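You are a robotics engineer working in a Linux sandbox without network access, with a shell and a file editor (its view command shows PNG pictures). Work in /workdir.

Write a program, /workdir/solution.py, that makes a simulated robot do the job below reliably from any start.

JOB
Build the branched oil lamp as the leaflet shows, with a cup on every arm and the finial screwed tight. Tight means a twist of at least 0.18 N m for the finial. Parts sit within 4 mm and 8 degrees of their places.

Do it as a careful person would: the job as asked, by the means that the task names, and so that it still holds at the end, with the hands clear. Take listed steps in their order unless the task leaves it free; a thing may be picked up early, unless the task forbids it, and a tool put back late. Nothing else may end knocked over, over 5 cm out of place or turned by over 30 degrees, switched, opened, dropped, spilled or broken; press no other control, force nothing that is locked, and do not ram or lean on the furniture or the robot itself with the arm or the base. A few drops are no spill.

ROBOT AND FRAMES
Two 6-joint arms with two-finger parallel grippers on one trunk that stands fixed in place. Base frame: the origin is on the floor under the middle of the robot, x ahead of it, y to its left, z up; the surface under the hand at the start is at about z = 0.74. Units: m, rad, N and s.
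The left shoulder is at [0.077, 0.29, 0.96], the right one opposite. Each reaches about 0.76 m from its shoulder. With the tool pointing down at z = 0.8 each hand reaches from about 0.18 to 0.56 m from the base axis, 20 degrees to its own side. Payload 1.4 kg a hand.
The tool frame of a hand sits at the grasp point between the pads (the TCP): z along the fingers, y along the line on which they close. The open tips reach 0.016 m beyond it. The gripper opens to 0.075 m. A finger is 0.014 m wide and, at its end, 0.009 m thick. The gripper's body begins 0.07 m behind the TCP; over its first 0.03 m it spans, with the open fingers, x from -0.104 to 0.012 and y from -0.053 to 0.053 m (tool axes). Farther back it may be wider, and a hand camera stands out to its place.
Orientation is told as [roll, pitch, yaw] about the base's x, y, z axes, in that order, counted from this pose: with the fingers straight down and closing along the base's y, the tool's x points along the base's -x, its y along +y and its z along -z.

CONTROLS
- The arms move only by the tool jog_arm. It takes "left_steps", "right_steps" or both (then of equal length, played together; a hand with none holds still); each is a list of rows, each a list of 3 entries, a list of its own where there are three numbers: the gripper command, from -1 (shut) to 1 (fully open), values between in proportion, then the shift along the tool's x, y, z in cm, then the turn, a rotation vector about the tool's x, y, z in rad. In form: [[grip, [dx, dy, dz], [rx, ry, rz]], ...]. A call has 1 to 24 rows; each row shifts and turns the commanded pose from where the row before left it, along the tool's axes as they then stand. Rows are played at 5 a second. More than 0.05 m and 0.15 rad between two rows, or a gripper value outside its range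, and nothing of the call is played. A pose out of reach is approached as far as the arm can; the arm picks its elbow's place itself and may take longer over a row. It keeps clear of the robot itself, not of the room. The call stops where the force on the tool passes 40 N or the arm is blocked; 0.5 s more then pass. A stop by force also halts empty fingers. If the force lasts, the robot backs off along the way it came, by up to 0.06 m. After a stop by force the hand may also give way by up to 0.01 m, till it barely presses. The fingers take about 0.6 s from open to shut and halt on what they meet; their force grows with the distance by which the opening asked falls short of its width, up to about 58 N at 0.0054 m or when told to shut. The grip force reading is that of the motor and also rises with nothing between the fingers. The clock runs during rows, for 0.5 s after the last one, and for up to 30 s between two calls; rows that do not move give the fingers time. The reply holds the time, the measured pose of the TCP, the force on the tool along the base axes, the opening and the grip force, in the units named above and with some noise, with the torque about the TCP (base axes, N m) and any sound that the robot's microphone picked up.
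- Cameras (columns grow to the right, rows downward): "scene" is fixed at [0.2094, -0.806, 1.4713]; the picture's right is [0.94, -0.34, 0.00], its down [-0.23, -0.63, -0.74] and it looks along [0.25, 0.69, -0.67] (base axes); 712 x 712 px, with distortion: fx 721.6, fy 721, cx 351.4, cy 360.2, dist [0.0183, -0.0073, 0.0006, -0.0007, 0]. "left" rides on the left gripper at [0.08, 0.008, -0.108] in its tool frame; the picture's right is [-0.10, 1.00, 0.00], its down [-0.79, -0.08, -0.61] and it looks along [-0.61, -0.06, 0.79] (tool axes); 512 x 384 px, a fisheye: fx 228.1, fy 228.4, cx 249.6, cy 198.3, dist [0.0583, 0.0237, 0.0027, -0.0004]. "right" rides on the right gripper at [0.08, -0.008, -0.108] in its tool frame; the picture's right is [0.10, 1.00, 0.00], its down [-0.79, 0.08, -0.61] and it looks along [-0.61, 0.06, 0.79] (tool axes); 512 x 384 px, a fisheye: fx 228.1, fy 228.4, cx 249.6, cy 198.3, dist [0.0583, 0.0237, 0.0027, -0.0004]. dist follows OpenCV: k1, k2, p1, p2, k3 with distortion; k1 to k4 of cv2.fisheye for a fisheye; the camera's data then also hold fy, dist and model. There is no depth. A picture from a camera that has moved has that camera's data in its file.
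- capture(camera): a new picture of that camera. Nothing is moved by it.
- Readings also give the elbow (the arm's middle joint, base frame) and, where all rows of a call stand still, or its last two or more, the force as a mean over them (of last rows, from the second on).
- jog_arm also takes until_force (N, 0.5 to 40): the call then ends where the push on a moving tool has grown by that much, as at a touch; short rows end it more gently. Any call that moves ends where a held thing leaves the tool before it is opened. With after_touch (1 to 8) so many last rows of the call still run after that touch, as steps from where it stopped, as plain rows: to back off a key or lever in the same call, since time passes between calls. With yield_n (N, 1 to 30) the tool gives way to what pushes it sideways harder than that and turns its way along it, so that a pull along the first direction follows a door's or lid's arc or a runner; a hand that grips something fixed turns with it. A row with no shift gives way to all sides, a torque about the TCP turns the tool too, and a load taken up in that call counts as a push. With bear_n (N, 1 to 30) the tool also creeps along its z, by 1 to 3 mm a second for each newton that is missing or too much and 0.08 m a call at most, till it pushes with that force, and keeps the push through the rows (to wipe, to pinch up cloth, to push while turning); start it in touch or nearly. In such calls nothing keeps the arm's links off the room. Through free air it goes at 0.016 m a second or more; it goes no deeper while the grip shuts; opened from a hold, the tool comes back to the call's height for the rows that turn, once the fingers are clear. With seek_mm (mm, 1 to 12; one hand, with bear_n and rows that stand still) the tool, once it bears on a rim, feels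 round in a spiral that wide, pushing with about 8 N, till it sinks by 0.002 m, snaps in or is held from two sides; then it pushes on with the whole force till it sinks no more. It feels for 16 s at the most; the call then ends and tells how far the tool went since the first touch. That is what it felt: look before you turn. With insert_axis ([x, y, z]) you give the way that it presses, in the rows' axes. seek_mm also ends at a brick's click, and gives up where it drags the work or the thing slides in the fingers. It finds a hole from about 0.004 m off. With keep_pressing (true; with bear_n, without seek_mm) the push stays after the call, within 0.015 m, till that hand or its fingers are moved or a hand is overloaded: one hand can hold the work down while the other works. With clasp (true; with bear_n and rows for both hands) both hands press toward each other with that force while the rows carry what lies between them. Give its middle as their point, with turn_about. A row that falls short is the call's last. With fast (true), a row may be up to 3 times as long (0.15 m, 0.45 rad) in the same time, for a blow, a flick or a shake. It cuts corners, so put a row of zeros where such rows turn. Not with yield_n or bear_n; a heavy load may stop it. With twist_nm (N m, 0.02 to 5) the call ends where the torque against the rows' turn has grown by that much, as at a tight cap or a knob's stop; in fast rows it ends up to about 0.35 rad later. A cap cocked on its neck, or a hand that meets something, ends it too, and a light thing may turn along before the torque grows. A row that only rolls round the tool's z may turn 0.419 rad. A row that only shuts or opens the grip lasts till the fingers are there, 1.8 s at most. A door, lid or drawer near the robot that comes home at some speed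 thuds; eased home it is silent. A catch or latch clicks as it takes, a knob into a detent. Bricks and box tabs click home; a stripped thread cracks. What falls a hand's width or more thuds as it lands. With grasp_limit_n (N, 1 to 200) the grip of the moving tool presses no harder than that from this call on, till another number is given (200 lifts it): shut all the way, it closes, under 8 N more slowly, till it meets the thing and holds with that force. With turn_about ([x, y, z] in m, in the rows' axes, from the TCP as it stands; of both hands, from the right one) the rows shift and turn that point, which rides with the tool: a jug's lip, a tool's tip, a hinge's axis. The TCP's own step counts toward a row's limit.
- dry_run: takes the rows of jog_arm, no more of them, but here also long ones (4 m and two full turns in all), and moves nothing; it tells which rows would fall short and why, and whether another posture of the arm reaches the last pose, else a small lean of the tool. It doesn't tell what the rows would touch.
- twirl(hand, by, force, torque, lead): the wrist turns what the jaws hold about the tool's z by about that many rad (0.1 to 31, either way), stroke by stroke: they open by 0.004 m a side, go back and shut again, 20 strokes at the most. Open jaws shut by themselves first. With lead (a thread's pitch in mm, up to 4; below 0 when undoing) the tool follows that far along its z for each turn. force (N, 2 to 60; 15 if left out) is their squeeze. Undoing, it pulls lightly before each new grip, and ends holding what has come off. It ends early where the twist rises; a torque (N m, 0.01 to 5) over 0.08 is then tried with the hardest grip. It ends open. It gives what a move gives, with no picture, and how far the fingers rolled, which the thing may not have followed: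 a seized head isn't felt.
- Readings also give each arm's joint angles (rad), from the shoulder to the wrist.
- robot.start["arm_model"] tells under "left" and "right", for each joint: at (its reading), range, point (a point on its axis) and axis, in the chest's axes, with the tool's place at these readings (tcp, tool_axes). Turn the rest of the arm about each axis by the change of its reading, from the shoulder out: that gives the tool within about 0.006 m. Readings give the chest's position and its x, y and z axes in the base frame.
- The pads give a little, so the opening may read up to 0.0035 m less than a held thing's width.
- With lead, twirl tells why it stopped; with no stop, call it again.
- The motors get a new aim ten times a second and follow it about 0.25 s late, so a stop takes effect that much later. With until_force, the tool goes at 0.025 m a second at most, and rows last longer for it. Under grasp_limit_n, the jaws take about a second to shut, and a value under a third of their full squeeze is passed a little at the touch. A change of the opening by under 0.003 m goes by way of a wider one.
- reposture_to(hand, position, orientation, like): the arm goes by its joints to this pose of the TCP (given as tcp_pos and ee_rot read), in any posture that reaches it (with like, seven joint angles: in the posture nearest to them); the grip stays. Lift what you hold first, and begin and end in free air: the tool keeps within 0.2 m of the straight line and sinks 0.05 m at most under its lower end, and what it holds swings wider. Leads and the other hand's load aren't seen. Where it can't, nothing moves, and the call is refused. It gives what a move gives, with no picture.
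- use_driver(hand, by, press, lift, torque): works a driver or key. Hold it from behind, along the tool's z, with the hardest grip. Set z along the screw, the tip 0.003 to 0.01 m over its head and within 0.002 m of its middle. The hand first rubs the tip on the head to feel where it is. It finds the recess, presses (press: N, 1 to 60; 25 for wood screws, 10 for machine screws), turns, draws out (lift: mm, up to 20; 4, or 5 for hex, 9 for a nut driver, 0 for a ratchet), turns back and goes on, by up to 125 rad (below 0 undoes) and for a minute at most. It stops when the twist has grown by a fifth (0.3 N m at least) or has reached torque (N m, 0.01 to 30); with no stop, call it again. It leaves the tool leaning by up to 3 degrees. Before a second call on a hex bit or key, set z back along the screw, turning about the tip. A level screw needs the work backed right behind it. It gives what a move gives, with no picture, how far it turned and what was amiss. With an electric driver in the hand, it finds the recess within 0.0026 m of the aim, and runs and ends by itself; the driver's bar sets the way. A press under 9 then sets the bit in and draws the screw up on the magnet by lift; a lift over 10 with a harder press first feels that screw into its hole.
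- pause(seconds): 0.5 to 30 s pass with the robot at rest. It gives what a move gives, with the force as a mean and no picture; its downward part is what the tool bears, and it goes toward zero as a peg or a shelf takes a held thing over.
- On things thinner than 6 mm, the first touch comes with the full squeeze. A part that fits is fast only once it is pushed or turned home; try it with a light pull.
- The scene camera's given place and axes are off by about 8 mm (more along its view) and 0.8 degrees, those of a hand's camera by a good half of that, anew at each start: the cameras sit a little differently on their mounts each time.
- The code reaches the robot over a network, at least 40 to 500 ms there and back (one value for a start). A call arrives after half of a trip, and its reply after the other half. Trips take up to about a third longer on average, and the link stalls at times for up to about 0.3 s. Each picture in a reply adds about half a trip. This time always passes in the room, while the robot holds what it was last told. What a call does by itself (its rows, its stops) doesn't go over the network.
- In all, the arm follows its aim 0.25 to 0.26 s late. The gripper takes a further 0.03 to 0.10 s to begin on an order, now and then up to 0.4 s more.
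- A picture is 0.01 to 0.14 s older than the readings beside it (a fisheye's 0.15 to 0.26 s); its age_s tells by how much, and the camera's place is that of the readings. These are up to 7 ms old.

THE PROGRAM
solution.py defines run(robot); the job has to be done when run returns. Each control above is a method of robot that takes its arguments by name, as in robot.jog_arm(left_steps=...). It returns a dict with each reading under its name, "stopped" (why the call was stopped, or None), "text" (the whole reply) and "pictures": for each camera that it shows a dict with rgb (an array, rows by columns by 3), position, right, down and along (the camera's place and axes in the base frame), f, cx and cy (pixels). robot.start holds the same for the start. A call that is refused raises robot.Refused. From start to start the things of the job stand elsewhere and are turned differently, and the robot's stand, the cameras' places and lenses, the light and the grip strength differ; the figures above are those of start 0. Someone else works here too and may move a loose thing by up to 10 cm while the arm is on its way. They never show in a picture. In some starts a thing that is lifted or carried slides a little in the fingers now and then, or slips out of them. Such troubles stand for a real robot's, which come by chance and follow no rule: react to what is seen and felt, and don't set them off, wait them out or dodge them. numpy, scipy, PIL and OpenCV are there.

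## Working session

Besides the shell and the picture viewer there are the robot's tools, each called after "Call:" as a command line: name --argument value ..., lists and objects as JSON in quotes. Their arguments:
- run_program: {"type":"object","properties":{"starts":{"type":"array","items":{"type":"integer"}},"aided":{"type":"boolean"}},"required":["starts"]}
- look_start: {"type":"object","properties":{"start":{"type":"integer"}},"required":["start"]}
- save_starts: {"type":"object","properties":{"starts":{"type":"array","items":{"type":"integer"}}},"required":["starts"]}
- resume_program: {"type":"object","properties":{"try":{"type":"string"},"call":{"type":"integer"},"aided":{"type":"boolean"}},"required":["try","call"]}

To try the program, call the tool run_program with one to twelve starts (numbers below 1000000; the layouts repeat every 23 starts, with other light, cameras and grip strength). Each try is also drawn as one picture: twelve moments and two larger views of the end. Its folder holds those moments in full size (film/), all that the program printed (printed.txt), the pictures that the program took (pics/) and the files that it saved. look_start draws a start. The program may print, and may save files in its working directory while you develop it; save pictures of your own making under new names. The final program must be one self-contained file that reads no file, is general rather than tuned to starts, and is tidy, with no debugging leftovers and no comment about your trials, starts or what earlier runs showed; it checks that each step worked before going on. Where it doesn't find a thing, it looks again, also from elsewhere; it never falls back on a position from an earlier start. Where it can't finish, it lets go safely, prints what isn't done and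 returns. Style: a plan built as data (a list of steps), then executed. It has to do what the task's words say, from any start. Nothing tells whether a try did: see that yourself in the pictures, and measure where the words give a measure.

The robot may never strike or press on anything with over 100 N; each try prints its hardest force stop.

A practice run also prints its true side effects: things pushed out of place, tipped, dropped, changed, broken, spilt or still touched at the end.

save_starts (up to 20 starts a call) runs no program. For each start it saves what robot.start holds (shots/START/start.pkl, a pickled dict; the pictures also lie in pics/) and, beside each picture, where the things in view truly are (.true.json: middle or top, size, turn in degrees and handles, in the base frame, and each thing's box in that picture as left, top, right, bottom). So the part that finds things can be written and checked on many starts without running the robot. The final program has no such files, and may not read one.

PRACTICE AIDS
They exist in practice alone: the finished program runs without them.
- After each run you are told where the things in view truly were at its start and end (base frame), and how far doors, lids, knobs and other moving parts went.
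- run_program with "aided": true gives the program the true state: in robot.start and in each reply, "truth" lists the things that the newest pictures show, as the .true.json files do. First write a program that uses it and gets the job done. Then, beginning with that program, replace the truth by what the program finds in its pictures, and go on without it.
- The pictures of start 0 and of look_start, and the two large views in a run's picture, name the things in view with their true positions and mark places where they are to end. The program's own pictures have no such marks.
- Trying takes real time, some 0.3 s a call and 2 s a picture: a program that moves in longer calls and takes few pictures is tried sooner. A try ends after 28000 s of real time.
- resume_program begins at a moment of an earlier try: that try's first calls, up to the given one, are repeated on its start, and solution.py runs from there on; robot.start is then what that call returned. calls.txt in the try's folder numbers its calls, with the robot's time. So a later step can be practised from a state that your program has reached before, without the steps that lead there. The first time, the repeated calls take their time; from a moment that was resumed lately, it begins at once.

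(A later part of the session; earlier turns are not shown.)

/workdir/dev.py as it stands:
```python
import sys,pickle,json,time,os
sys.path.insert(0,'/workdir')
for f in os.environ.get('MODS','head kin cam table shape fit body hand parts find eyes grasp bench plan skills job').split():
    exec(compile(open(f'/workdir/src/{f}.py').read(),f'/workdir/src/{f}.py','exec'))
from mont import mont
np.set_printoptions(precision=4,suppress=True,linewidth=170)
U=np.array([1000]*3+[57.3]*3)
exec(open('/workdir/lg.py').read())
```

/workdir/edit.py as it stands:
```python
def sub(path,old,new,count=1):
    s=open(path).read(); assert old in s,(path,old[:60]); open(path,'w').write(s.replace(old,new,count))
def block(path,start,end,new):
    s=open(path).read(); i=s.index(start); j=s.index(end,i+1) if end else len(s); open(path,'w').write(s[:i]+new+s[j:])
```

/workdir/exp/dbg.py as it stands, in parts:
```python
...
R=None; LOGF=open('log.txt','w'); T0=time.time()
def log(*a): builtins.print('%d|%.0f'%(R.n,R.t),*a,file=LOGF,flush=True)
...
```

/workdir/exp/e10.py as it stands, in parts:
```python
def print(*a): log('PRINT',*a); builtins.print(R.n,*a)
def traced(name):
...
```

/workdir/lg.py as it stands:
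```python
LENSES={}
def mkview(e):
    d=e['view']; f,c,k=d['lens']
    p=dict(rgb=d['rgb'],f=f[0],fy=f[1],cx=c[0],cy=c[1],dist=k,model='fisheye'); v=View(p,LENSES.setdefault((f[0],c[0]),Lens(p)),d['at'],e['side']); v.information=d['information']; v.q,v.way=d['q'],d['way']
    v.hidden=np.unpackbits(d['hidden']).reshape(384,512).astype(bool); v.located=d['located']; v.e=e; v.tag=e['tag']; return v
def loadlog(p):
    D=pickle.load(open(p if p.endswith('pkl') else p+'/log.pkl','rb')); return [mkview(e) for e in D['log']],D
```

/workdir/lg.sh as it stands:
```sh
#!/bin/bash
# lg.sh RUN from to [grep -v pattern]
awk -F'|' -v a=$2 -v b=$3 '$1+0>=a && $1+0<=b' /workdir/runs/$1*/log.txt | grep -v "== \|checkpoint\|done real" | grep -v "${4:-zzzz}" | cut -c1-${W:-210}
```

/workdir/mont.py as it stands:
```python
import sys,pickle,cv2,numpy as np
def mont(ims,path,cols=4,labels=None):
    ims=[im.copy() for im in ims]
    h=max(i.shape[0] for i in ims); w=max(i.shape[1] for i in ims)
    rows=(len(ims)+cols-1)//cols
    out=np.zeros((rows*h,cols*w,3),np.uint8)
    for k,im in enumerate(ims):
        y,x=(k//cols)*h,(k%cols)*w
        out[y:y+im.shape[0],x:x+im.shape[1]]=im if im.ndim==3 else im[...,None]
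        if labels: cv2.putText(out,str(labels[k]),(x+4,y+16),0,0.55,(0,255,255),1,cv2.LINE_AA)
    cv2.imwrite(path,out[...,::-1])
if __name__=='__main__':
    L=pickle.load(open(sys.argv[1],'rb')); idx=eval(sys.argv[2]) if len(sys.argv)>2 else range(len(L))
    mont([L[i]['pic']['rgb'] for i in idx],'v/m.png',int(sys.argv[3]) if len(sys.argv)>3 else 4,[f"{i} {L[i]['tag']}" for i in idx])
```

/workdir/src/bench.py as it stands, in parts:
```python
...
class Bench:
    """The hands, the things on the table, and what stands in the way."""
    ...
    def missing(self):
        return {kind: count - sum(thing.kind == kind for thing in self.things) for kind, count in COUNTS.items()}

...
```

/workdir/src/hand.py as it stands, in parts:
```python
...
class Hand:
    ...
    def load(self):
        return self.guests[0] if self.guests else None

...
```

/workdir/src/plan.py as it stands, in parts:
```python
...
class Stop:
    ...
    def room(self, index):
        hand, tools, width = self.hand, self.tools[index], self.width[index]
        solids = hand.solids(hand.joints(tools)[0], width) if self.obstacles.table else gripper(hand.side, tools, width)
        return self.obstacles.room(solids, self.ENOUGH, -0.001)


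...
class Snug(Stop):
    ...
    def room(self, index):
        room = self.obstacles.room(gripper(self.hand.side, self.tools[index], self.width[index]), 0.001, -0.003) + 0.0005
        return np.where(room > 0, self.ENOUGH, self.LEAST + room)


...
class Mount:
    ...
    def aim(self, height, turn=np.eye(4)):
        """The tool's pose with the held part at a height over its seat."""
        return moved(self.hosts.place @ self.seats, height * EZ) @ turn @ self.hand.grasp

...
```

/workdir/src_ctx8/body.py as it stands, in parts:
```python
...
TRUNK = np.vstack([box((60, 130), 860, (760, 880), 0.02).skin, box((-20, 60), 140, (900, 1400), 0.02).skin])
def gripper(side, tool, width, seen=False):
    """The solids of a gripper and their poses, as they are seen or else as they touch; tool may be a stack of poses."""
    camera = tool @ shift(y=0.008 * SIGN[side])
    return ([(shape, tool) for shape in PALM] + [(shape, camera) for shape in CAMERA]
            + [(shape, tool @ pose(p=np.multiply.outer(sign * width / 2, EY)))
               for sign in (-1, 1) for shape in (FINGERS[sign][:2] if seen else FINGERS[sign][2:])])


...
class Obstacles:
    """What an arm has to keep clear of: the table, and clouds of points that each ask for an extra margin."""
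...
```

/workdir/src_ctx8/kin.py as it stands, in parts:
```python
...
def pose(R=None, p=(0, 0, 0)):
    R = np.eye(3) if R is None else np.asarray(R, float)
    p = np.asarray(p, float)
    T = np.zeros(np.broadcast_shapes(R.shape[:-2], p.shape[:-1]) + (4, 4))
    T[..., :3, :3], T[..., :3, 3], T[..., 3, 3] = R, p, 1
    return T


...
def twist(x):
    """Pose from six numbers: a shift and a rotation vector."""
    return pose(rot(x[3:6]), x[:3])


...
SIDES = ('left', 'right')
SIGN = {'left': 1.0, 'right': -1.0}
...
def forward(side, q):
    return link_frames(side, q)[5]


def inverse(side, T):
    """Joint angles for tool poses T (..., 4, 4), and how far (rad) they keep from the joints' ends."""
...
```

```bash
cd /workdir; cat > held.py <<'EOF'
import re,glob,sys,numpy as np
for f in sorted(glob.glob(f'/workdir/runs/{sys.argv[1]}*/log.txt')):
    ctx=''
    for l in open(f):
        if ' > ' in l or '== ' in l: ctx=l.strip().split(' ',1)[1][:75]
        if 'settle' in l:
            v=[np.array(x.split(),float) for x in re.findall(r'\[([^\]]*)\]',l)]; d=[25]+[np.linalg.norm(x) for x in v]
            if d[-1]>max(3.5,0.6*d[-2]): print(f[-10:-8],l.split()[0],ctx,'|',*[x.tolist() for x in v])
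EOF
python3 held.py 023; python3 - <<'EOF'
exec(open('/workdir/edit.py').read())
s=open('/workdir/exp/e11.py').read()
open('/workdir/exp/e11.py','w').write("def print(*a): log('PRINT',*a); builtins.print(R.n,*a)\n"+"""def traced(name):
    f=globals()[name]
    def g(*a,**k):
        t=time.process_time()
        d=[x.side if isinstance(x,Hand) else '%s%s'%(x.kind,(x.middle*1e3).round()) if isinstance(x,Thing) else '%s %s pivot %.2f drop %.3f tilt %.0f'%(x.hand.side,x.kind,x.pivot,x.drop,np.degrees(np.arccos(-x.aim(0)[2,2] if x.hand.load else 1))) if isinstance(x,Mount) else 'grasp pinch %s z %s d %.1f'%((x.pinch*1e3).round(),x.tools[:3,2],x.depth*1e3) if isinstance(x,Grasps) else '' for x in a]
        if not name.startswith('plan'): log(' >',name,*[x for x in d if x])
        r=f(*a,**k)
        if name.startswith('plan'): log(' ',name,*[x for x in d if x],'cpu %.1f'%(time.process_time()-t),len(r) if isinstance(r,list) else r is not None)
        return r
    globals()[name]=g
for name in 'pick put_down slide hand_over seat plan_direct plan_pass plan_stagings plan_slides'.split(): traced(name)
_search=Bench.search
def search(self,views,low,high):
    old=list(self.things); _search(self,views,low,high)
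    log(' search',len(views),'found',[(t.kind,(t.middle*1e3).round().tolist(),round(float(t.likeness),2)) for t in self.things if t not in old][:3],'missing',{k:v for k,v in self.missing().items() if v})
Bench.search=search
"""+s)
EOF
grep -c "" exp/dbg.py exp/e10.py
```

```text
24 109|250 == place the foot | [0.2, -1.2, -2.1] [2.4, 0.5, 2.7]
24 153|362 == mount dish 1 of 1 | [2.0, -0.8, 3.3] [-1.8, 0.1, -2.6] [2.5, -0.9, 2.5]
24 894|2128 == mount short arm 2 of 2 | [-1.5, 0.2, -2.8] [1.5, 1.1, 3.7]
24 1260|3114 == mount cup 6 of 6 | [1.1, 3.1, 2.4] [0.6, 1.3, 4.4]
27 253|593 == mount cross hub 1 of 1 | [-0.8, -0.4, -1.4] [0.7, 0.7, 1.2] [-1.8, -0.1, -4.0]
27 259|610 == mount cross hub 1 of 1 | [0.9, 1.9, -0.1] [-2.7, 0.4, -5.6]
27 562|1413 == mount long arm 4 of 4 | [21.5, -0.7, 22.5]
27 569|1428 == mount long arm 4 of 4 | [21.9, -1.5, 21.9]
27 798|1975 == mount cup 4 of 6 | [-0.5, 1.4, -2.3] [2.1, -0.9, 3.8]
27 919|2278 == mount short arm 1 of 2 | [0.0, 1.6, -2.5] [1.2, 2.6, 3.9]
27 926|2302 == mount short arm 1 of 2 | [0.4, 2.6, -1.1] [-0.8, -1.8, -2.6] [0.8, 2.0, 3.6]
28 462|998 == mount long arm 4 of 4 | [-1.8, 1.7, -3.1] [1.7, -0.5, 4.0]
28 471|1023 == mount long arm 4 of 4 | [-0.6, 0.7, -2.0] [2.5, -1.0, 5.2]
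28 559|1236 == mount cup 1 of 6 | [0.4, -2.0, 1.7] [-3.0, 0.0, -3.9]
28 998|2203 == mount cup 6 of 6 | [0.2, -0.8, -1.4] [0.8, 0.1, -4.8]
29 126|294 == mount dish 1 of 1 | [-0.9, -0.5, -3.1] [2.5, -0.8, 3.6]
29 132|310 == mount dish 1 of 1 | [3.4, -1.7, -3.9] [-1.2, -0.3, -3.5]
29 407|926 == mount finial 1 of 1 | [1.4, 0.1, 1.5] [-2.8, -0.5, -2.6]
33 119|263 == place the foot | [-1.1, -0.1, 27.9]
33 124|272 == place the foot | [-4.2, -3.9, 29.9]
38 424|1020 == mount long arm 3 of 4 | [-0.0, 4.3, 4.2] [-0.3, -2.0, -3.1]
38 616|1491 == mount cup 3 of 6 | [-0.5, -1.1, 0.1] [-1.7, -0.2, -0.4] [-1.0, 0.9, -3.6]
38 814|1977 == mount short arm 2 of 2 | [0.5, -1.6, 1.4] [-1.8, -0.4, -3.4]
38 820|1997 == mount short arm 2 of 2 | [-1.5, -3.1, -4.7] [1.4, 0.4, 4.3]
38 976|2386 == mount cup 6 of 6 | [0.4, -0.8, 1.7] [-0.8, 0.7, -2.5] [-1.1, -1.3, 3.4]
exp/dbg.py:111
exp/e10.py:40
```

```bash
cd /workdir; export OMP_NUM_THREADS=1; cat > u9.py <<'EOF'
exec(open('/workdir/dev.py').read())
import re,glob
np.set_printoptions(precision=2)
A=[]
for d in sorted(glob.glob('runs/023*')):
    M={m['n']:m for m in pickle.load(open(d+'/moves.pkl','rb'))}
    for l in open(d+'/log.txt'):
        if 'settle' in l:
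            n=int(l.split('|')[0]); k=l.count('[')
            ms=[M.get(n-k+1+i) for i in range(k)]
            if any(m is None or m['rows']<15 or m['rows']>23 for m in ms[1:]) or ms[0] is None: continue
            for a,b in zip(ms,ms[1:]):
                if np.abs(b['q']-b['c']).max()<0.05 and b['rows']>=15 and a['rows']>=15: A.append((int(d[-2:]),a['side']=='left',bool(a['load']),a['q']-a['c'],b['q']-b['c'],b['c']-a['c'],b['q']-a['q'],a['q']))
S,L,LD,R1,R2,DC,DQ,Q=map(np.array,zip(*A)); R1,R2,DC,DQ=map(np.degrees,(R1,R2,DC,DQ))
print(len(S))
for name,m in (('free',~LD),('load',LD)):
    print(name,m.sum(),'mean r2',R2[m].mean(0),'sd r1',R1[m].std(0),'sd r2',R2[m].std(0),'corr',np.array([np.corrcoef(R1[m,j],R2[m,j])[0,1] for j in range(6)]),'sd diff/sqrt2',(R2-R1)[m].std(0)/1.414)
for s in np.unique(S):
    for l in (0,1):
        m=(S==s)&(L==l)&~LD
        if m.sum()>5: print(s,l,m.sum(),'mean',R2[m].mean(0),'sd',R2[m].std(0))
m=~LD
print('J2 r2 pct',np.percentile(R2[m,1],[2,10,25,50,75,90,98])); print('J3',np.percentile(R2[m,2],[2,10,25,50,75,90,98]));print('J4',np.percentile(R2[m,3],[2,10,25,50,75,90,98]))
print(np.corrcoef(R2[m].T))
EOF
python3 u9.py
```

```text
476
free 261 mean r2 [-0.    0.35 -0.34  0.15 -0.03 -0.01] sd r1 [0.23 0.53 0.78 0.48 0.19 0.23] sd r2 [0.23 0.52 0.74 0.45 0.19 0.23] corr [0.94 0.95 0.9  0.79 0.82 0.83] sd diff/sqrt2 [0.06 0.12 0.24 0.22 0.08 0.09]
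load 215 mean r2 [-0.01  0.48  0.11  0.12 -0.09 -0.03] sd r1 [0.33 0.46 0.74 0.62 0.37 0.27] sd r2 [0.32 0.45 0.75 0.64 0.37 0.27] corr [0.96 0.94 0.93 0.93 0.93 0.9 ] sd diff/sqrt2 [0.06 0.11 0.19 0.16 0.1  0.08]
24 0 25 mean [-0.09  0.49 -0.38 -0.04 -0.12 -0.17] sd [0.14 0.4  0.76 0.51 0.19 0.16]
24 1 35 mean [-0.12  0.35 -0.4   0.22  0.03 -0.14] sd [0.14 0.16 0.27 0.28 0.18 0.16]
26 0 13 mean [-0.1  -0.12  0.02  0.24  0.13  0.05] sd [0.12 0.2  0.57 0.25 0.19 0.15]
27 0 36 mean [ 0.14  0.59 -0.59  0.23 -0.2   0.12] sd [0.19 0.3  0.65 0.43 0.19 0.19]
27 1 32 mean [ 0.    1.   -1.16  0.55 -0.09 -0.01] sd [0.21 0.28 0.63 0.42 0.14 0.2 ]
28 0 22 mean [-0.2  -0.2   0.1   0.28 -0.02 -0.14] sd [0.1  0.21 0.37 0.27 0.15 0.17]
28 1 21 mean [ 0.01  0.15 -0.02  0.12  0.09 -0.02] sd [0.12 0.28 0.39 0.27 0.1  0.14]
29 0 20 mean [-0.26  0.25 -0.34  0.23  0.14 -0.05] sd [0.21 1.08 1.22 0.39 0.24 0.26]
38 0 29 mean [ 0.3   0.26 -0.36  0.12  0.02  0.25] sd [0.19 0.37 0.65 0.39 0.12 0.24]
38 1 22 mean [ 0.16  0.15  0.44 -0.55 -0.03 -0.07] sd [0.1  0.25 0.24 0.25 0.08 0.14]
J2 r2 pct [-0.72 -0.26 -0.01  0.3   0.68  1.06  1.43]
J3 [-2.14 -1.4  -0.72 -0.28  0.22  0.46  0.77]
J4 [-0.78 -0.49 -0.1   0.17  0.43  0.68  1.11]
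[[ 1.    0.21 -0.06 -0.2  -0.11  0.68]
 [ 0.21  1.   -0.81  0.38 -0.33  0.13]
 [-0.06 -0.81  1.   -0.78  0.26 -0.09]
 [-0.2   0.38 -0.78  1.   -0.03 -0.05]
 [-0.11 -0.33  0.26 -0.03  1.   -0.19]
 [ 0.68  0.13 -0.09 -0.05 -0.19  1.  ]]
```

```bash
cd /workdir; export OMP_NUM_THREADS=1; cat > u10.py <<'EOF'
exec(open('/workdir/dev.py').read())
import re,glob
np.set_printoptions(precision=2)
for d in sorted(glob.glob('runs/023*')):
    MV=pickle.load(open(d+'/moves.pkl','rb')); M={m['n']:m for m in MV}; ms=[]
    for l in open(d+'/log.txt'):
        if 'settle' in l:
            n=int(l.split('|')[0]); k=l.count('['); ms+=[M[i] for i in range(n-k+1,n+1) if i in M and M[i]['rows']>=15 and not M[i]['load']]
    for side in SIDES:
        stops=[m['n'] for m in MV if m['side']==side and m['stop']]
        X=[m for m in ms if m['side']==side and np.abs(m['q']-m['c']).max()<0.05 and m['n']<(stops[0] if stops else 1e9)]
        if len(X)<12: continue
        C=forward(side,np.array([m['c'] for m in X])); Q=np.array([m['q'] for m in X]); P=C[0,:3,3]; P=np.array([0.31,0.13*SIGN[side],0.98])
        def res(x): return np.degrees(Q-inverse(side,pose(p=P)@twist(x)@pose(p=-P)@C)[0])
        r=least_squares(lambda x:(res(x)/[0.06,0.12,0.24,0.22,0.08,0.09]).ravel(),np.zeros(6),loss='soft_l1')
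        E=(forward(side,Q)-pose(p=P)@twist(r.x)@pose(p=-P)@C)[:,:3,3]*1e3
        print(d[-2:],side,len(X),'stops',stops[:3],'off',r.x*U,'sd0',np.sqrt((res(np.zeros(6))**2).mean(0)),'sd',res(r.x).std(0),'xyz',E.std(0))
    s=pickle.load(open(f'shots/{int(d[-2:])%23}/start.pkl','rb'))
EOF
python3 u10.py; head -c 900 runs/023_start27/calls.txt
```

```text
24 left 79 stops [] off [ 1.17  0.86 -0.82  0.09  0.15  0.05] sd0 [0.19 0.36 0.46 0.33 0.17 0.21] sd [0.16 0.16 0.29 0.26 0.17 0.16] xyz [0.87 1.57 1.19]
24 right 61 stops [1211, 1317] off [ 0.71 -1.33 -2.66  0.01  0.17  0.14] sd0 [0.18 0.64 0.63 0.44 0.21 0.29] sd [0.12 0.31 0.37 0.3  0.15 0.17] xyz [0.91 0.79 2.31]
27 left 68 stops [] off [ 2.8   0.17 -1.42 -0.09  0.32 -0.01] sd0 [0.22 0.98 1.22 0.67 0.17 0.22] sd [0.19 0.26 0.5  0.35 0.14 0.2 ] xyz [0.95 1.35 1.26]
27 right 81 stops [1269] off [ 1.02  1.69 -1.22  0.11  0.17  0.04] sd0 [0.24 0.64 0.86 0.45 0.24 0.22] sd [0.14 0.33 0.54 0.35 0.15 0.16] xyz [1.2  1.31 1.89]
28 left 55 stops [] off [-0.08 -0.37 -0.65  0.12  0.15  0.01] sd0 [0.13 0.31 0.36 0.25 0.12 0.14] sd [0.12 0.25 0.35 0.25 0.12 0.14] xyz [0.8  0.67 1.31]
28 right 59 stops [1116] off [ 0.3  -0.91  1.02 -0.08  0.05 -0.17] sd0 [0.21 0.28 0.31 0.33 0.15 0.19] sd [0.11 0.22 0.31 0.24 0.14 0.17] xyz [0.99 1.04 1.14]
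29 right 23 stops [243, 455] off [ 3.45 -0.87 -2.45  0.2   0.23 -0.15] sd0 [0.14 1.19 1.41 0.53 0.14 0.17] sd [0.2  0.5  0.61 0.33 0.2  0.16] xyz [1.55 0.64 2.  ]
38 left 48 stops [] off [-1.45 -0.54 -2.34  0.   -0.04 -0.21] sd0 [0.2  0.28 0.58 0.68 0.09 0.16] sd [0.14 0.17 0.25 0.29 0.09 0.15] xyz [0.84 0.86 1.27]
38 right 68 stops [] off [ 0.19  2.65  0.08  0.06 -0.04  0.05] sd0 [0.33 0.44 0.74 0.39 0.12 0.32] sd [0.2  0.24 0.37 0.26 0.11 0.18] xyz [0.68 1.56 1.25]
1 2.7 s jog_arm
2 6.6 s jog_arm
3 6.9 s capture
4 11.2 s jog_arm
5 11.4 s capture
6 13.9 s jog_arm
7 14.1 s capture
8 19.8 s jog_arm
9 20.2 s capture
10 23.5 s jog_arm
11 23.8 s capture
12 25.8 s jog_arm
13 26.1 s capture
14 28.8 s jog_arm
15 29.0 s capture
16 31.7 s jog_arm
17 31.9 s capture
18 35.6 s jog_arm
19 35.9 s capture
20 38.6 s jog_arm
21 38.9 s capture
22 41.5 s jog_arm
23 41.7 s capture
24 44.0 s jog_arm
25 44.2 s capture
26 47.0 s jog_arm
27 51.3 s jog_arm
28 51.6 s capture
29 56.1 s jog_arm
30 56.4 s capture
31 58.9 s jog_arm
32 59.2 s capture
33 64.9 s jog_arm
34 65.1 s capture
35 68.5 s jog_arm
36 68.7 s capture
37 70.8 s jog_arm
38 71.0 s capture
39 74.3 s jog_arm
40 74.6 s capture
41 77.3 s jog_arm
42 77.5 s capture
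43 81.2 s jog_arm
44 81.5 s capture
45 84.2 s jog_arm
46 84.4 s capture
47 86.9 s jog_arm
48 87.2 s capture
49 89.6 s jog_arm
50 89.8 s capture
51 92.5 s jo
```

```bash
cd /workdir; export OMP_NUM_THREADS=1; cat >> u10.py <<'EOF'
        
EOF
python3 - <<'EOF'
exec(open('/workdir/dev.py').read())
import re,glob
np.set_printoptions(precision=1)
for d in ['runs/023_start27','runs/023_start38','runs/023_start24']:
    MV=pickle.load(open(d+'/moves.pkl','rb')); M={m['n']:m for m in MV}; ms=[]
    for l in open(d+'/log.txt'):
        if 'settle' in l:
            n=int(l.split('|')[0]); k=l.count('['); ms+=[M[i] for i in range(n-k+1,n+1) if i in M and M[i]['rows']>=15 and not M[i]['load']]
    for side in SIDES:
        X=[m for m in ms if m['side']==side and np.abs(m['q']-m['c']).max()<0.05 and m['n']<1200]
        C=forward(side,np.array([m['c'] for m in X])); Q=forward(side,np.array([m['q'] for m in X])); N=np.array([m['n'] for m in X])
        print(d[-2:],side,' '.join('%d:%s'%(N[k].mean(),((Q-C)[k,:3,3].mean(0)*1e3)) for k in np.array_split(np.arange(len(X)),6)))
EOF
```

```text
27 left 358:[ 0.5 -0.3 -3. ] 485:[ 0.8 -1.6 -4.2] 670:[ 1.1 -1.7 -2.9] 793:[ 0.9 -1.3 -3.7] 980:[ 1.7  1.  -1.1] 1091:[ 2.4  1.2 -2.3]
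27 right 101:[-0.8  0.3 -0.9] 229:[ 0.1  2.  -1.6] 423:[-0.1  2.3 -0.4] 651:[ 1.1  4.  -1.7] 897:[ 0.9  2.7 -2.1] 1046:[-0.5  1.6 -3.2]
38 left 343:[-1.  -0.2 -2. ] 464:[-2.   0.  -3.1] 625:[-1.  -0.3 -2.2] 798:[-0.1 -1.8 -1.7] 839:[-0.7 -1.3 -1.6] 940:[-1.3 -2.2 -3.5]
38 right 101:[-0.2 -0.1 -0.6] 238:[-0.3  1.8  0.3] 414:[-0.7  2.7  0.1] 578:[ 0.   3.4 -0.6] 735:[ 0.3  3.5 -1.4] 968:[-0.1  4.3 -1.1]
24 left 256:[ 0.5 -1.1 -0.2] 469:[ 0.8 -0.4 -1.4] 582:[-0.1  0.9 -1.5] 849:[ 0.   2.2 -1.8] 936:[ 0.4  2.6 -0.5] 1032:[ 1.   2.6 -0.2]
24 right 127:[ 0.5 -0.8  0.1] 232:[ 0.4 -1.4 -1.8] 386:[-0.1 -1.9 -2.7] 641:[ 0.4 -0.4 -4.2] 851:[-0.6 -1.1 -4.6] 1115:[ 1.8 -0.3 -4. ]
```

```bash
cd /workdir; W=170 ./lg.sh 023_start25 55 180 "zzz" | head -40; echo; W=200 ./lg.sh 023_start33 55 130 | head -60
```

```text
56|114   fit foot [-0.3 -0.1 -0.   0.1 -0.   0.3] l=0.71 s=0.96/100,0.94/142 | rod [-0.5 -0.4 -0.1  0.1 -0.1  0.3] l=-0.10 s=0.61/220,0.50/240 loc [1, 1]
143|281    true off [('foot', array([  1.1,  -1.2, -97. ]))]
173|322 end real 275 wait 201 cpu 37

55|114   fit foot [-0.9  0.3  0.  -0.  -0.  -0.1] l=0.82 s=0.96/93,0.93/144 | rod [-1.   0.3  0.   0.  -0.  -0.1] l=-0.05 s=0.30/297,0.49/326 loc [1, 1]
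55|114    true off [('foot', array([ -0.2,   0.4, -97. ]))]
59|124   fit short baluster [ 0.  0. -0.  0. -0.  0.] l=0.90 s=0.92/133 loc [1]
62|136    settle [-1.1 -0.1 -2.7] [ 1.1 -0.2  2.1] [ 0.7 -0.1  0.3]
63|136   fit short baluster [ 0.1  0.1 -0.1  0.  -0.  -0. ] l=0.88 s=0.86/144 loc [1]
66|149    settle [-0.7 -0.7 -1.4] [1.1 0.7 1.7] [-0.2 -0.6 -0.9]
67|150   width 34.5 of 35.8
68|153    STOP jog_arm stopped in row 4 (right hand): the held thing left the tool; the comma
78|169    true off [('foot', array([ -0.2,   0.4, -97. ]))]
82|181   fit short baluster [ 0.1  0.  -0.   0.  -0.  -0. ] l=0.92 s=0.94/140 loc [1]
83|185    settle [-1.1  0.3  0.7]
84|185   fit short baluster [ 0.1  0.1 -0.1  0.  -0.  -0. ] l=0.91 s=0.92/141 loc [1]
86|194    settle [-1.  -0.6 -1.2] [-0.2  0.4 -0.2]
87|196   width 34.3 of 35.8
88|197    glide [ 0.5 -0.1  1.1] F [-0.  0. -3.] w 34.3
89|197   fit short baluster [-0.1 -0.1  0.1 -0.  -0.  -0. ] l=0.79 s=0.95/92 loc [1]
92|206   fit short baluster [-0. -0.  0. -0.  0.  0.] l=0.78 s=0.96/88 loc [1]
93|210    settle [-1.7  0.7 -0.5]
94|211    glide [1.3 0.4 1.5] F [-5.  0.  3.] w 32.9
95|212    glide [-0.8  0.3 -0.2] F [-1.  0. -0.] w 32.9
97|215    glide [-2.8  0.8 -1.8] F [ 1. -0. -2.] w 42.7
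98|215   fit short baluster [ 0.2  0.  -0.1  0.  -0.  -0. ] l=0.92 s=0.94/138 loc [1]
103|228    glide [ 0.7  1.1 -0.2] F [-2. -1.  1.] w 73.4
114|251    true off [('foot', array([ -0.2,   0.4, -97. ]))]
118|261   fit cross hub [-0.  0. -0.  0.  0. -0.] l=0.84 s=0.80/213 loc [1]
119|263    settle [-1.1 -0.1 27.9]
120|264    glide [-1.   0.5 -0.9] F [ 0. -0. -1.] w 73.4
123|271   fit cross hub [-0.  0.  0.  0.  0.  0.] l=0.83 s=0.80/204 loc [1]
124|272    settle [-4.2 -3.9 29.9]
125|273    glide [ 1.5  0.1 -1.1] F [ 1.  1. -1.] w 73.4
127|281 end real 237 wait 166 cpu 35
```

```bash
cd /workdir; export OMP_NUM_THREADS=1; sed -n 1,29p src/body.py; python3 - <<'EOF'
exec(open('/workdir/dev.py').read())
np.set_printoptions(precision=1)
for s,lo,hi in ((33,116,125),(27,558,570)):
    for m in pickle.load(open(f'runs/023_start{s}/moves.pkl','rb')):
        if lo<=m['n']<=hi: print(m['n'],m['side'],m['rows'],'c',np.degrees(m['c']),'q-c',np.degrees(m['q']-m['c']),'tcp',forward(m['side'],m['q'])[:3,3]*1e3,'F',m['F'])
EOF
W=200 ./lg.sh 023_start27 545 572; ls runs/023_start33/film runs/023_start33/pics | head -30 | tr '\n' ' '
```

```text
# ---------------------------------------------------------------- the robot's own bulk

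def finger(sign):
    """One finger, from the pad's plane outward: its slim end, its broad root, and the hull that has to keep clear."""
    levels = ((16, -7, 7, 9), (0, -10, 8, 9), (-24, -32, 9, 15), (-52, -92, 10, 23), (-70, -92, 10, 24), (14, -11, 7, 9))
    rings = np.array([[(x, sign * y, z) for x in (back, front) for y in (0, thick)] for z, back, front, thick in levels])
    return [convex(rings[span].reshape(-1, 3) / 1000, 0.008) for span in (np.s_[:3], np.s_[2:5], np.s_[:])]


def bulky(shape, berth):
    """The shape, marked as one that should keep further from things than a fingertip."""
    shape.berth = berth
    return shape


FINGERS = {sign: finger(sign) for sign in (-1, 1)}
PALM = [bulky(box(*spans, 0.012), 0.002) for spans in (((-104, 12), 106, (-100, -70)), ((-78, -10), 68, (-200, -100)))]
CAMERA = [bulky(box(*spans, 0.012), 0.002) for spans in (((-10, 88), 8, (-122, -114)), ((62, 98), 28, (-127, -92)))]
LIMBS = [(link, bulky(box(*spans, 0.02), 0.008)) for link, spans in (
    (1, (76, 76, (60, 264))), (2, ((-45, 90), 90, (-45, 90))), (2, ((90, 245), 60, (30, 90))), (3, ((-35, 95), 76, (-110, 35))))]
CORNERS = np.array([(7, 0, 16), (-7, 0, 16), (-92, 0, -52), (-104, 0, -70), (98, 0, -92)]) / 1000
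TRUNK = np.vstack([box((60, 130), 860, (760, 880), 0.02).skin, box((-20, 60), 140, (900, 1400), 0.02).skin])


def gripper(side, tool, width, seen=False):
    """The solids of a gripper and their poses, as they are seen or else as they touch; tool may be a stack of poses."""
    camera = tool @ shift(y=0.008 * SIGN[side])
117 right 26 c [ 47.7  11.9 130.3  40.4  88.4 -93.7] q-c [ 0.1 -0.1 -0.1  0.2 -0.2  0.1] tcp [ 265.5 -130.4  820.7] F [-2.3  0.7  0.1]
119 right 17 c [ 47.9  14.1 131.   37.7  88.2 -93.3] q-c [0. 0. 0. 0. 0. 0.] tcp [ 265.6 -129.6  808. ] F [ 0.1 -0.4  1. ]
120 right 1 c [ 47.6  11.8 129.5  40.7  88.5 -93.7] q-c [ 0.3  0.4  0.6 -0.6 -0.3  0.3] tcp [ 266.6 -129.6  819.2] F [ 0.  -0.3 -0.8]
121 right 0 c [ 47.6  11.8 129.5  40.7  88.5 -93.7] q-c [ 0.3  0.4  0.6 -0.6 -0.3  0.3] tcp [ 266.7 -129.6  819.3] F [-0.2  0.  -1.2]
122 right 17 c [ 47.8  11.8 130.3  40.5  88.5 -93.3] q-c [-0.  -0.3  0.4 -0.  -0.   0.1] tcp [ 264.4 -133.1  820.3] F [ 0.  -0.9 -0.6]
124 right 17 c [ 48.   12.8 131.8  38.2  88.3 -93.1] q-c [0. 0. 0. 0. 0. 0.] tcp [ 262.6 -133.4  810.9] F [-1.3 -0.7  0.9]
125 right 1 c [ 47.6  11.7 129.4  40.9  88.6 -93.3] q-c [-0.1  0.9  0.  -0.3 -0.1  0.2] tcp [ 269.1 -129.9  819.9] F [ 0.9  0.9 -1.4]
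560 left 23 c [ 48.4  23.7 132.2 -14.8 107.8  92. ] q-c [-0.3  0.2 -0.2 -0.2 -0.8 -0.1] tcp [357.6 -21.1 812.1] F [-0.1 -0.3  1.1]
562 right 17 c [ 25.9  -5.8 152.1 -19.9  72.7 -16.2] q-c [-1.1 -1.  -0.6 -3.5  1.3  0.4] tcp [ 372.2 -117.9  897.4] F [ -5.9 -11.3   8.2]
563 right 4 c [ 26.  -10.8 148.9 -12.2  72.5 -16.4] q-c [-0.9  1.7 -0.1 -1.6  3.8 -0.1] tcp [ 366.  -126.5  898. ] F [ 4.4 -2.5 -3.8]
564 right 17 c [ 25.3 -10.5 149.  -12.2  72.8 -16.4] q-c [-0.3  1.3 -0.3 -1.1  3.5  0.1] tcp [ 365.6 -127.1  898.4] F [ 3.7 -2.4 -1.9]
567 left 10 c [ 46.6  23.1 143.4 -54.5  99.6  60.5] q-c [-0.2  0.  -0.3 -0.  -0.3  0.5] tcp [368.3 -40.6 868.4] F [-1.3  0.2  1.6]
569 right 17 c [ 26.   -6.  154.5 -24.3  73.  -15.8] q-c [-1.  -0.8 -0.3 -4.2  1.9  0.5] tcp [ 371.8 -118.8  896.3] F [-6.  -9.7  5.7]
570 right 4 c [ 26.1 -11.4 151.3 -16.3  72.8 -16. ] q-c [-0.4  1.7  0.  -2.   4.7  0.2] tcp [ 366.1 -126.   899. ] F [ 4.  -1.7 -3.6]
545|1368   fit long arm [-0.1  0.1  0.   0.   0.  -0. ] l=0.69 s=0.52/88,0.74/206 loc [0, 1]
547|1377    settle [ 0.1  2.4 -0.5] [-0.3  0.1 -1.4]
548|1377   fit long arm [-0.   0.   0.  -0.1  0.1 -0. ] l=0.69 s=0.50/67,0.72/205 loc [1, 1]
549|1382    settle [-0.3  0.4 -0.8]
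550|1384   width 11.2 of 11.2
552|1387    glide [ 2.4 -1.2 -2.7] F [ 1. -0. -1.] w 14.0
554|1387   fit long arm [ 0.1 -0.3 -0.2  0.   0.  -0. ] l=0.67 s=0.51/54,0.68/119 loc [1, 1]
558|1401   fit long arm [-0.2 -0.3 -0.2  0.3 -0.2  0. ] l=0.67 s=0.79/35 loc [1]
561|1408   fit long arm [ 1.3 -0.9  1.3  0.4 -0.4 -0.1] l=0.47 s=0.76/32,0.33/33 | cross hub [ 0.8  1.4  0.1  0.7 -2.1 -0.3] l=0.40 s=0.79/132,0.51/122 loc [0, 1]
561|1408   off [-5.13 19.06 32.25  1.79  1.55  0.16]
562|1413    settle [21.5 -0.7 22.5]
563|1414    glide [15.1 -9.   1.1] F [ 4. -2. -4.] w 11.0
565|1419   fit long arm [ 0.  0.  0.  0. -0. -0.] l=0.57 s=0.76/33 loc [1]
568|1423   fit long arm [-0.  -1.2  2.3 -1.5  1.2 -0.2] l=0.59 s=0.66/25,0.58/145 | cross hub [-0.6  0.4 -0.  -0.1 -0.8 -0.2] l=0.47 s=0.86/124,0.66/91 loc [0, 1]
568|1423   off [-2.69 19.01 26.86  1.65 -1.91 -3.24]
569|1428    settle [21.9 -1.5 21.9]
570|1430    glide [16.1 -8.4  2.5] F [ 4. -2. -4.] w 11.0
runs/023_start33/film: 00_0s.png 01_18s.png 02_29s.png 03_52s.png 04_72s.png 05_111s.png 06_124s.png 07_149s.png 08_181s.png 09_218s.png 10_249s.png 11_281s.png  runs/023_start33/pics: 000_left.json 000_left.png 000_right.json 000_right.png 000_scene.json 000_scene.png 004_left.json 004_left.png 006_left.json 006_left.png 009_left.json 009_left.png 012_left.json 012_left.png 014_left.json 
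```

```bash
cd /workdir; export OMP_NUM_THREADS=1; python3 - <<'EOF'
exec(open('/workdir/dev.py').read())
np.set_printoptions(precision=1)
for m in pickle.load(open(f'runs/023_start27/moves.pkl','rb')):
    if 550<=m['n']<=558: print(m['n'],m['side'],m['rows'],'c',np.degrees(m['c']),'q-c',np.degrees(m['q']-m['c']),'tcp',forward(m['side'],m['q'])[:3,3]*1e3,'F',m['F'])
M={m['n']:m for m in pickle.load(open(f'runs/023_start33/moves.pkl','rb'))}
for n in (117,119,124):
    T=forward('right',M[n]['q'])[None]
    print(n,T[0,:3,:3].round(2).tolist(),[round(1e3*Obstacles((TRUNK,0),table=False).room([s],0.1)[0]) for s in gripper('right',T,0.073)])
ims=[cv2.imread(f'runs/023_start27/views/{n:04d}.png')[...,:3] for n in (558,561,568)]
cv2.imwrite('v/m.png',np.hstack(ims))
EOF
grep -n "119 \|124 " runs/023_start33/calls.txt
```

```text
550 right 0 c [  62.8   45.8   91.9   -3.4   62.4 -100.6] q-c [ 0.2  0.7 -1.   0.3 -0.1 -0.2] tcp [298.1 252.  839.4] F [-0.3  0.   0.2]
551 left 0 c [-15.1  40.8 107.   61.   54.7  17.8] q-c [ 0.2  0.8 -0.6 -0.4  0.4  0.3] tcp [321.4 259.5 823.5] F [-0.1  0.2 -0.3]
552 left 4 c [-19.6  39.9  98.   72.9  57.4  13.1] q-c [ 0.4  1.3 -0.2 -0.5 -0.4  0.6] tcp [333.8 290.1 858.2] F [ 1.1 -0.3 -1.1]
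555 left 12 c [-50.1 -10.4 100.3  64.7  90.1  -0.1] q-c [ 0.8  1.  -0.2  0.1  0.5  0.9] tcp [ 243.1  514.9 1040.7] F [0.4 0.6 2.1]
557 right 38 c [ 23.3  -9.5 148.  -10.6  68.3 -19.3] q-c [-0.5  0.7 -0.3 -2.1  2.5  0.2] tcp [ 368.5 -126.   903.6] F [ 2. -6.  2.]
117 [[0.78, -0.62, -0.05], [-0.62, -0.78, -0.01], [-0.03, 0.04, -1.0]] [22, 46, 100, 100, 66, 24]
119 [[0.78, -0.62, -0.06], [-0.63, -0.78, -0.01], [-0.03, 0.05, -1.0]] [22, 43, 100, 100, 68, 23]
124 [[0.78, -0.63, -0.06], [-0.63, -0.78, -0.02], [-0.03, 0.05, -1.0]] [18, 38, 100, 100, 63, 23]
119:119 262.8 s jog_arm
124:124 272.0 s jog_arm
```

View /workdir/v/m.png

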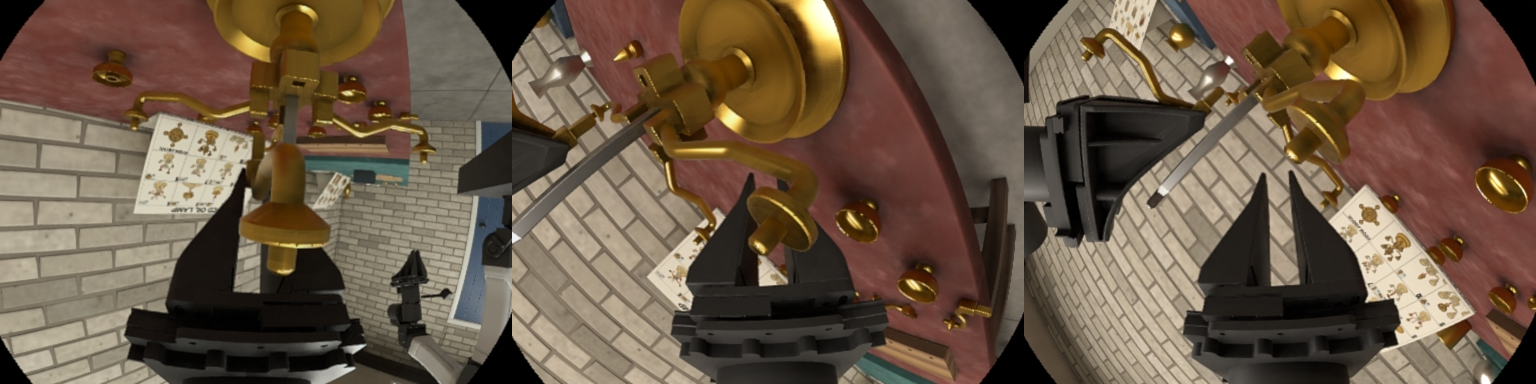

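```bash
cd /workdir; export OMP_NUM_THREADS=1; python3 - <<'EOF'
exec(open('/workdir/dev.py').read())
import glob
np.set_printoptions(precision=1)
for d in sorted(glob.glob('runs/023*')):
  MV=pickle.load(open(d+'/moves.pkl','rb'))
  for m in MV:
    T=forward(m['side'],m['q'])[None]
    if m['stop'] and m['n']<1000:
        print(d[-2:],m['n'],m['side'],m['stop'][:14],'q',np.degrees(m['q']).round(),'tcp',(T[0,:3,3]*1e3).round(),[round(1e3*Obstacles((TRUNK,0),table=False).room([s],0.1)[0]) for s in gripper(m['side'],T,0.04)])
  r=[(round(1e3*Obstacles((TRUNK,0),table=False).room(gripper(m['side'],forward(m['side'],m['q'])[None],0.02),0.1)[0]),m['n']) for m in MV if not m['stop']]
  print(d[-2:],'closest fine',sorted(r)[:6])
EOF
```

```text
24 closest fine [(22, 1312), (22, 1315), (22, 1316), (23, 1311), (24, 1300), (25, 134)]
25 145 left out of reach q [ 67.  27. 122. -16. 132.  32.] tcp [319. -78. 843.] [55, 63, 35, 25, 100, 100]
25 146 left out of reach q [ 67.  27. 122. -16. 132.  32.] tcp [319. -78. 843.] [55, 63, 35, 25, 100, 100]
25 147 left out of reach q [ 67.  27. 122. -16. 132.  32.] tcp [319. -78. 843.] [55, 63, 35, 25, 100, 100]
25 148 left out of reach q [ 67.  27. 122. -16. 132.  32.] tcp [319. -78. 843.] [55, 63, 35, 25, 100, 100]
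25 149 left out of reach q [ 67.  27. 122. -16. 132.  32.] tcp [319. -78. 843.] [55, 63, 35, 25, 100, 100]
25 150 left out of reach q [ 67.  27. 122. -16. 132.  32.] tcp [319. -78. 843.] [55, 63, 35, 25, 100, 100]
25 152 left out of reach q [ 67.  27. 122. -16. 132.  32.] tcp [319. -78. 843.] [55, 63, 35, 25, 100, 100]
25 153 left out of reach q [ 67.  27. 122. -16. 132.  32.] tcp [319. -78. 843.] [55, 63, 35, 25, 100, 100]
25 154 left out of reach q [ 67.  27. 122. -16. 132.  32.] tcp [319. -78. 843.] [55, 63, 35, 25, 100, 100]
25 155 left out of reach q [ 67.  27. 122. -15. 132.  32.] tcp [319. -78. 843.] [55, 63, 35, 25, 100, 100]
25 156 left out of reach q [ 67.  27. 122. -15. 132.  32.] tcp [319. -78. 843.] [55, 63, 35, 25, 100, 100]
25 157 left out of reach q [ 67.  27. 122. -15. 132.  32.] tcp [319. -78. 843.] [55, 63, 35, 25, 100, 100]
25 159 left out of reach q [ 67.  27. 122. -16. 132.  32.] tcp [319. -78. 843.] [55, 63, 35, 25, 100, 100]
25 160 left out of reach q [ 67.  27. 122. -16. 132.  32.] tcp [319. -78. 843.] [55, 63, 35, 25, 100, 100]
25 161 left out of reach q [ 67.  27. 122. -16. 132.  32.] tcp [319. -78. 843.] [55, 63, 35, 25, 100, 100]
25 162 left out of reach q [ 67.  27. 122. -16. 131.  32.] tcp [319. -78. 843.] [56, 63, 35, 25, 100, 100]
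25 163 left out of reach q [ 67.  27. 122. -16. 131.  32.] tcp [319. -78. 843.] [56, 63, 35, 25, 100, 100]
25 164 left out of reach q [ 67.  27. 122. -16. 131.  32.] tcp [319. -78. 843.] [56, 63, 35, 25, 100, 100]
25 166 left out of reach q [ 67.  27. 122. -16. 131.  32.] tcp [319. -78. 843.] [56, 63, 35, 25, 100, 100]
25 167 left out of reach q [ 67.  27. 122. -16. 131.  32.] tcp [319. -78. 843.] [56, 63, 35, 25, 100, 100]
25 168 left out of reach q [ 67.  27. 122. -16. 131.  32.] tcp [319. -78. 843.] [56, 63, 35, 25, 100, 100]
25 169 left out of reach q [ 67.  27. 122. -16. 131.  32.] tcp [319. -78. 843.] [56, 63, 35, 25, 100, 100]
25 170 left out of reach q [ 67.  27. 122. -16. 131.  32.] tcp [319. -78. 843.] [56, 63, 35, 25, 100, 100]
25 171 left out of reach q [ 67.  27. 122. -16. 131.  32.] tcp [319. -78. 843.] [56, 63, 35, 25, 100, 100]
25 closest fine [(25, 151), (25, 158), (25, 165), (26, 81), (34, 52), (39, 138)]
26 66 left stopped in row q [ 52.  40. 123. -39.  97.   6.] tcp [377. -79. 778.] [100, 100, 100, 100, 100, 100]
26 95 left stopped in row q [ 54.  39. 121. -34. 105.  11.] tcp [374. -78. 779.] [100, 59, 84, 100, 100, 100]
26 196 right out of reach q [ 57.  13. 152. -33. 135.  35.] tcp [324. -78. 828.] [75, 54, 33, 25, 100, 100]
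26 415 right out of reach q [ 15.  67.  39.  75.  58. -22.] tcp [ 495. -108.  830.] [100, 100, 100, 100, 100, 100]
26 418 right out of reach q [ 10.  56.  49.  79.  42. -11.] tcp [ 467. -109.  914.] [100, 100, 100, 100, 100, 100]
26 closest fine [(12, 407), (24, 199), (27, 102), (28, 421), (33, 87), (36, 405)]
27 closest fine [(18, 916), (19, 922), (22, 925), (23, 918), (23, 919), (23, 924)]
28 closest fine [(23, 187), (23, 190), (24, 626), (31, 698), (34, 814), (34, 815)]
29 106 left stopped in row q [ 52.  41. 120. -40.  84.   3.] tcp [ 359. -120.  792.] [100, 100, 100, 100, 100, 100]
29 107 left stopped in row q [ 52.  39. 124. -44.  86.   4.] tcp [ 357. -107.  791.] [100, 100, 100, 100, 100, 100]
29 243 right out of reach q [ 52.   9. 147. -13. 129.  33.] tcp [ 325. -105.  825.] [77, 75, 31, 26, 100, 100]
29 455 right out of reach q [26. 12. 78. 87. 71. 67.] tcp [ 300.  -81. 1060.] [100, 100, 100, 100, 100, 100]
29 closest fine [(26, 246), (30, 637), (35, 292), (35, 588), (37, 289), (38, 604)]
33 119 right out of reach q [ 48.  14. 131.  38.  88. -93.] tcp [ 266. -130.  808.] [22, 43, 100, 100, 60, 35]
33 124 right out of reach q [ 48.  13. 132.  38.  88. -93.] tcp [ 263. -133.  811.] [18, 38, 100, 100, 59, 30]
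33 closest fine [(20, 122), (22, 117), (22, 120), (22, 121), (24, 125), (26, 106)]
38 closest fine [(31, 295), (32, 542), (34, 192), (34, 195), (38, 190), (38, 191)]
```

```bash
cd /workdir; for s in 24 26 27 28 29 38; do echo "== $s"; grep "slid\|felt\|STOP\|width.*of 8.0\|fit foot" runs/023_start$s/log.txt | head -24 | grep -v "twirl" | cut -c1-150 | grep -v "fit foot"; done
```

```text
== 24
125|290   width 10.9 of 8.0
126|294   slid [ 0.99 -6.1  -4.08  1.03  0.06 -0.2 ] [  4.5   3.4 -13.3] 0.0089
136|318   felt [-0.26  0.23 -0.01] [ 8.4 10.6  9.2] -11.0 [-0.1   0.01 -0.11]
540|1306    STOP jog_arm stopped in row 12 (left hand): the held thing left the tool; the comma
== 26
64|132   width 11.0 of 8.0
65|135   slid [-3.09  1.67  0.9  -0.39 -0.49 -0.52] [  5.   -4.2 -12.7] 0.011
66|137    STOP jog_arm stopped in row 6 (left hand): the arm was blocked; the commanded pose 
66|137   slid [-0.81  5.79  0.42 -1.46  0.25 -0.68] [-0.2 -0.7 -0.9] 0.0097
76|159   felt [-1.81 -1.31 -1.57] [10.7  8.3  9.9] 17.0 [-0.28 -0.01 -0.07]
93|202   width 7.8 of 8.0
94|204   slid [-2.05 -2.76  0.    0.2  -0.52 -0.65] [  3.9  -6.2 -15. ] 0.0078
95|207    STOP jog_arm stopped in row 7 (left hand): the arm was blocked; the commanded pose 
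95|207   slid [ 1.26  7.04 -1.93 -1.31  0.38 -0.73] [0.2 1.9 0.8] 0.0078
== 27
121|279   width 10.6 of 8.0
123|286   slid [-4.2  -1.98  2.04  0.39 -0.9  -0.72] [  3.8   3.6 -18.4] 0.0079
== 28
135|278   width 9.2 of 8.0
137|285   slid [-6.8  -0.36  2.32  0.29 -1.52  0.07] [  4.8   4.  -12.5] 0.0078
== 29
104|235   width 10.1 of 8.0
105|238   slid [-4.58  7.77 -0.21 -1.26 -0.85 -0.44] [  4.9  -0.9 -12.9] 0.0077
106|241    STOP jog_arm stopped in row 9 (left hand): the arm was blocked; the commanded pose 
106|241   slid [ 1.25  3.3  -2.58 -0.73  0.71  0.11] [-0.7  1.3  0.8] 0.0077
107|244    STOP jog_arm stopped in row 8 (left hand): the arm was blocked; the commanded pose 
107|244   slid [-1.11 -2.64  1.49  1.04 -0.43  0.86] [ 1.  -0.8 -0.1] 0.0077
190|446    STOP jog_arm stopped in row 4 (right hand): the held thing left the tool; the comma
== 38
120|273   width 10.8 of 8.0
122|281   slid [-6.09 -2.17  0.88  0.66 -1.06 -0.36] [  5.1   5.2 -19.9] 0.0076
```

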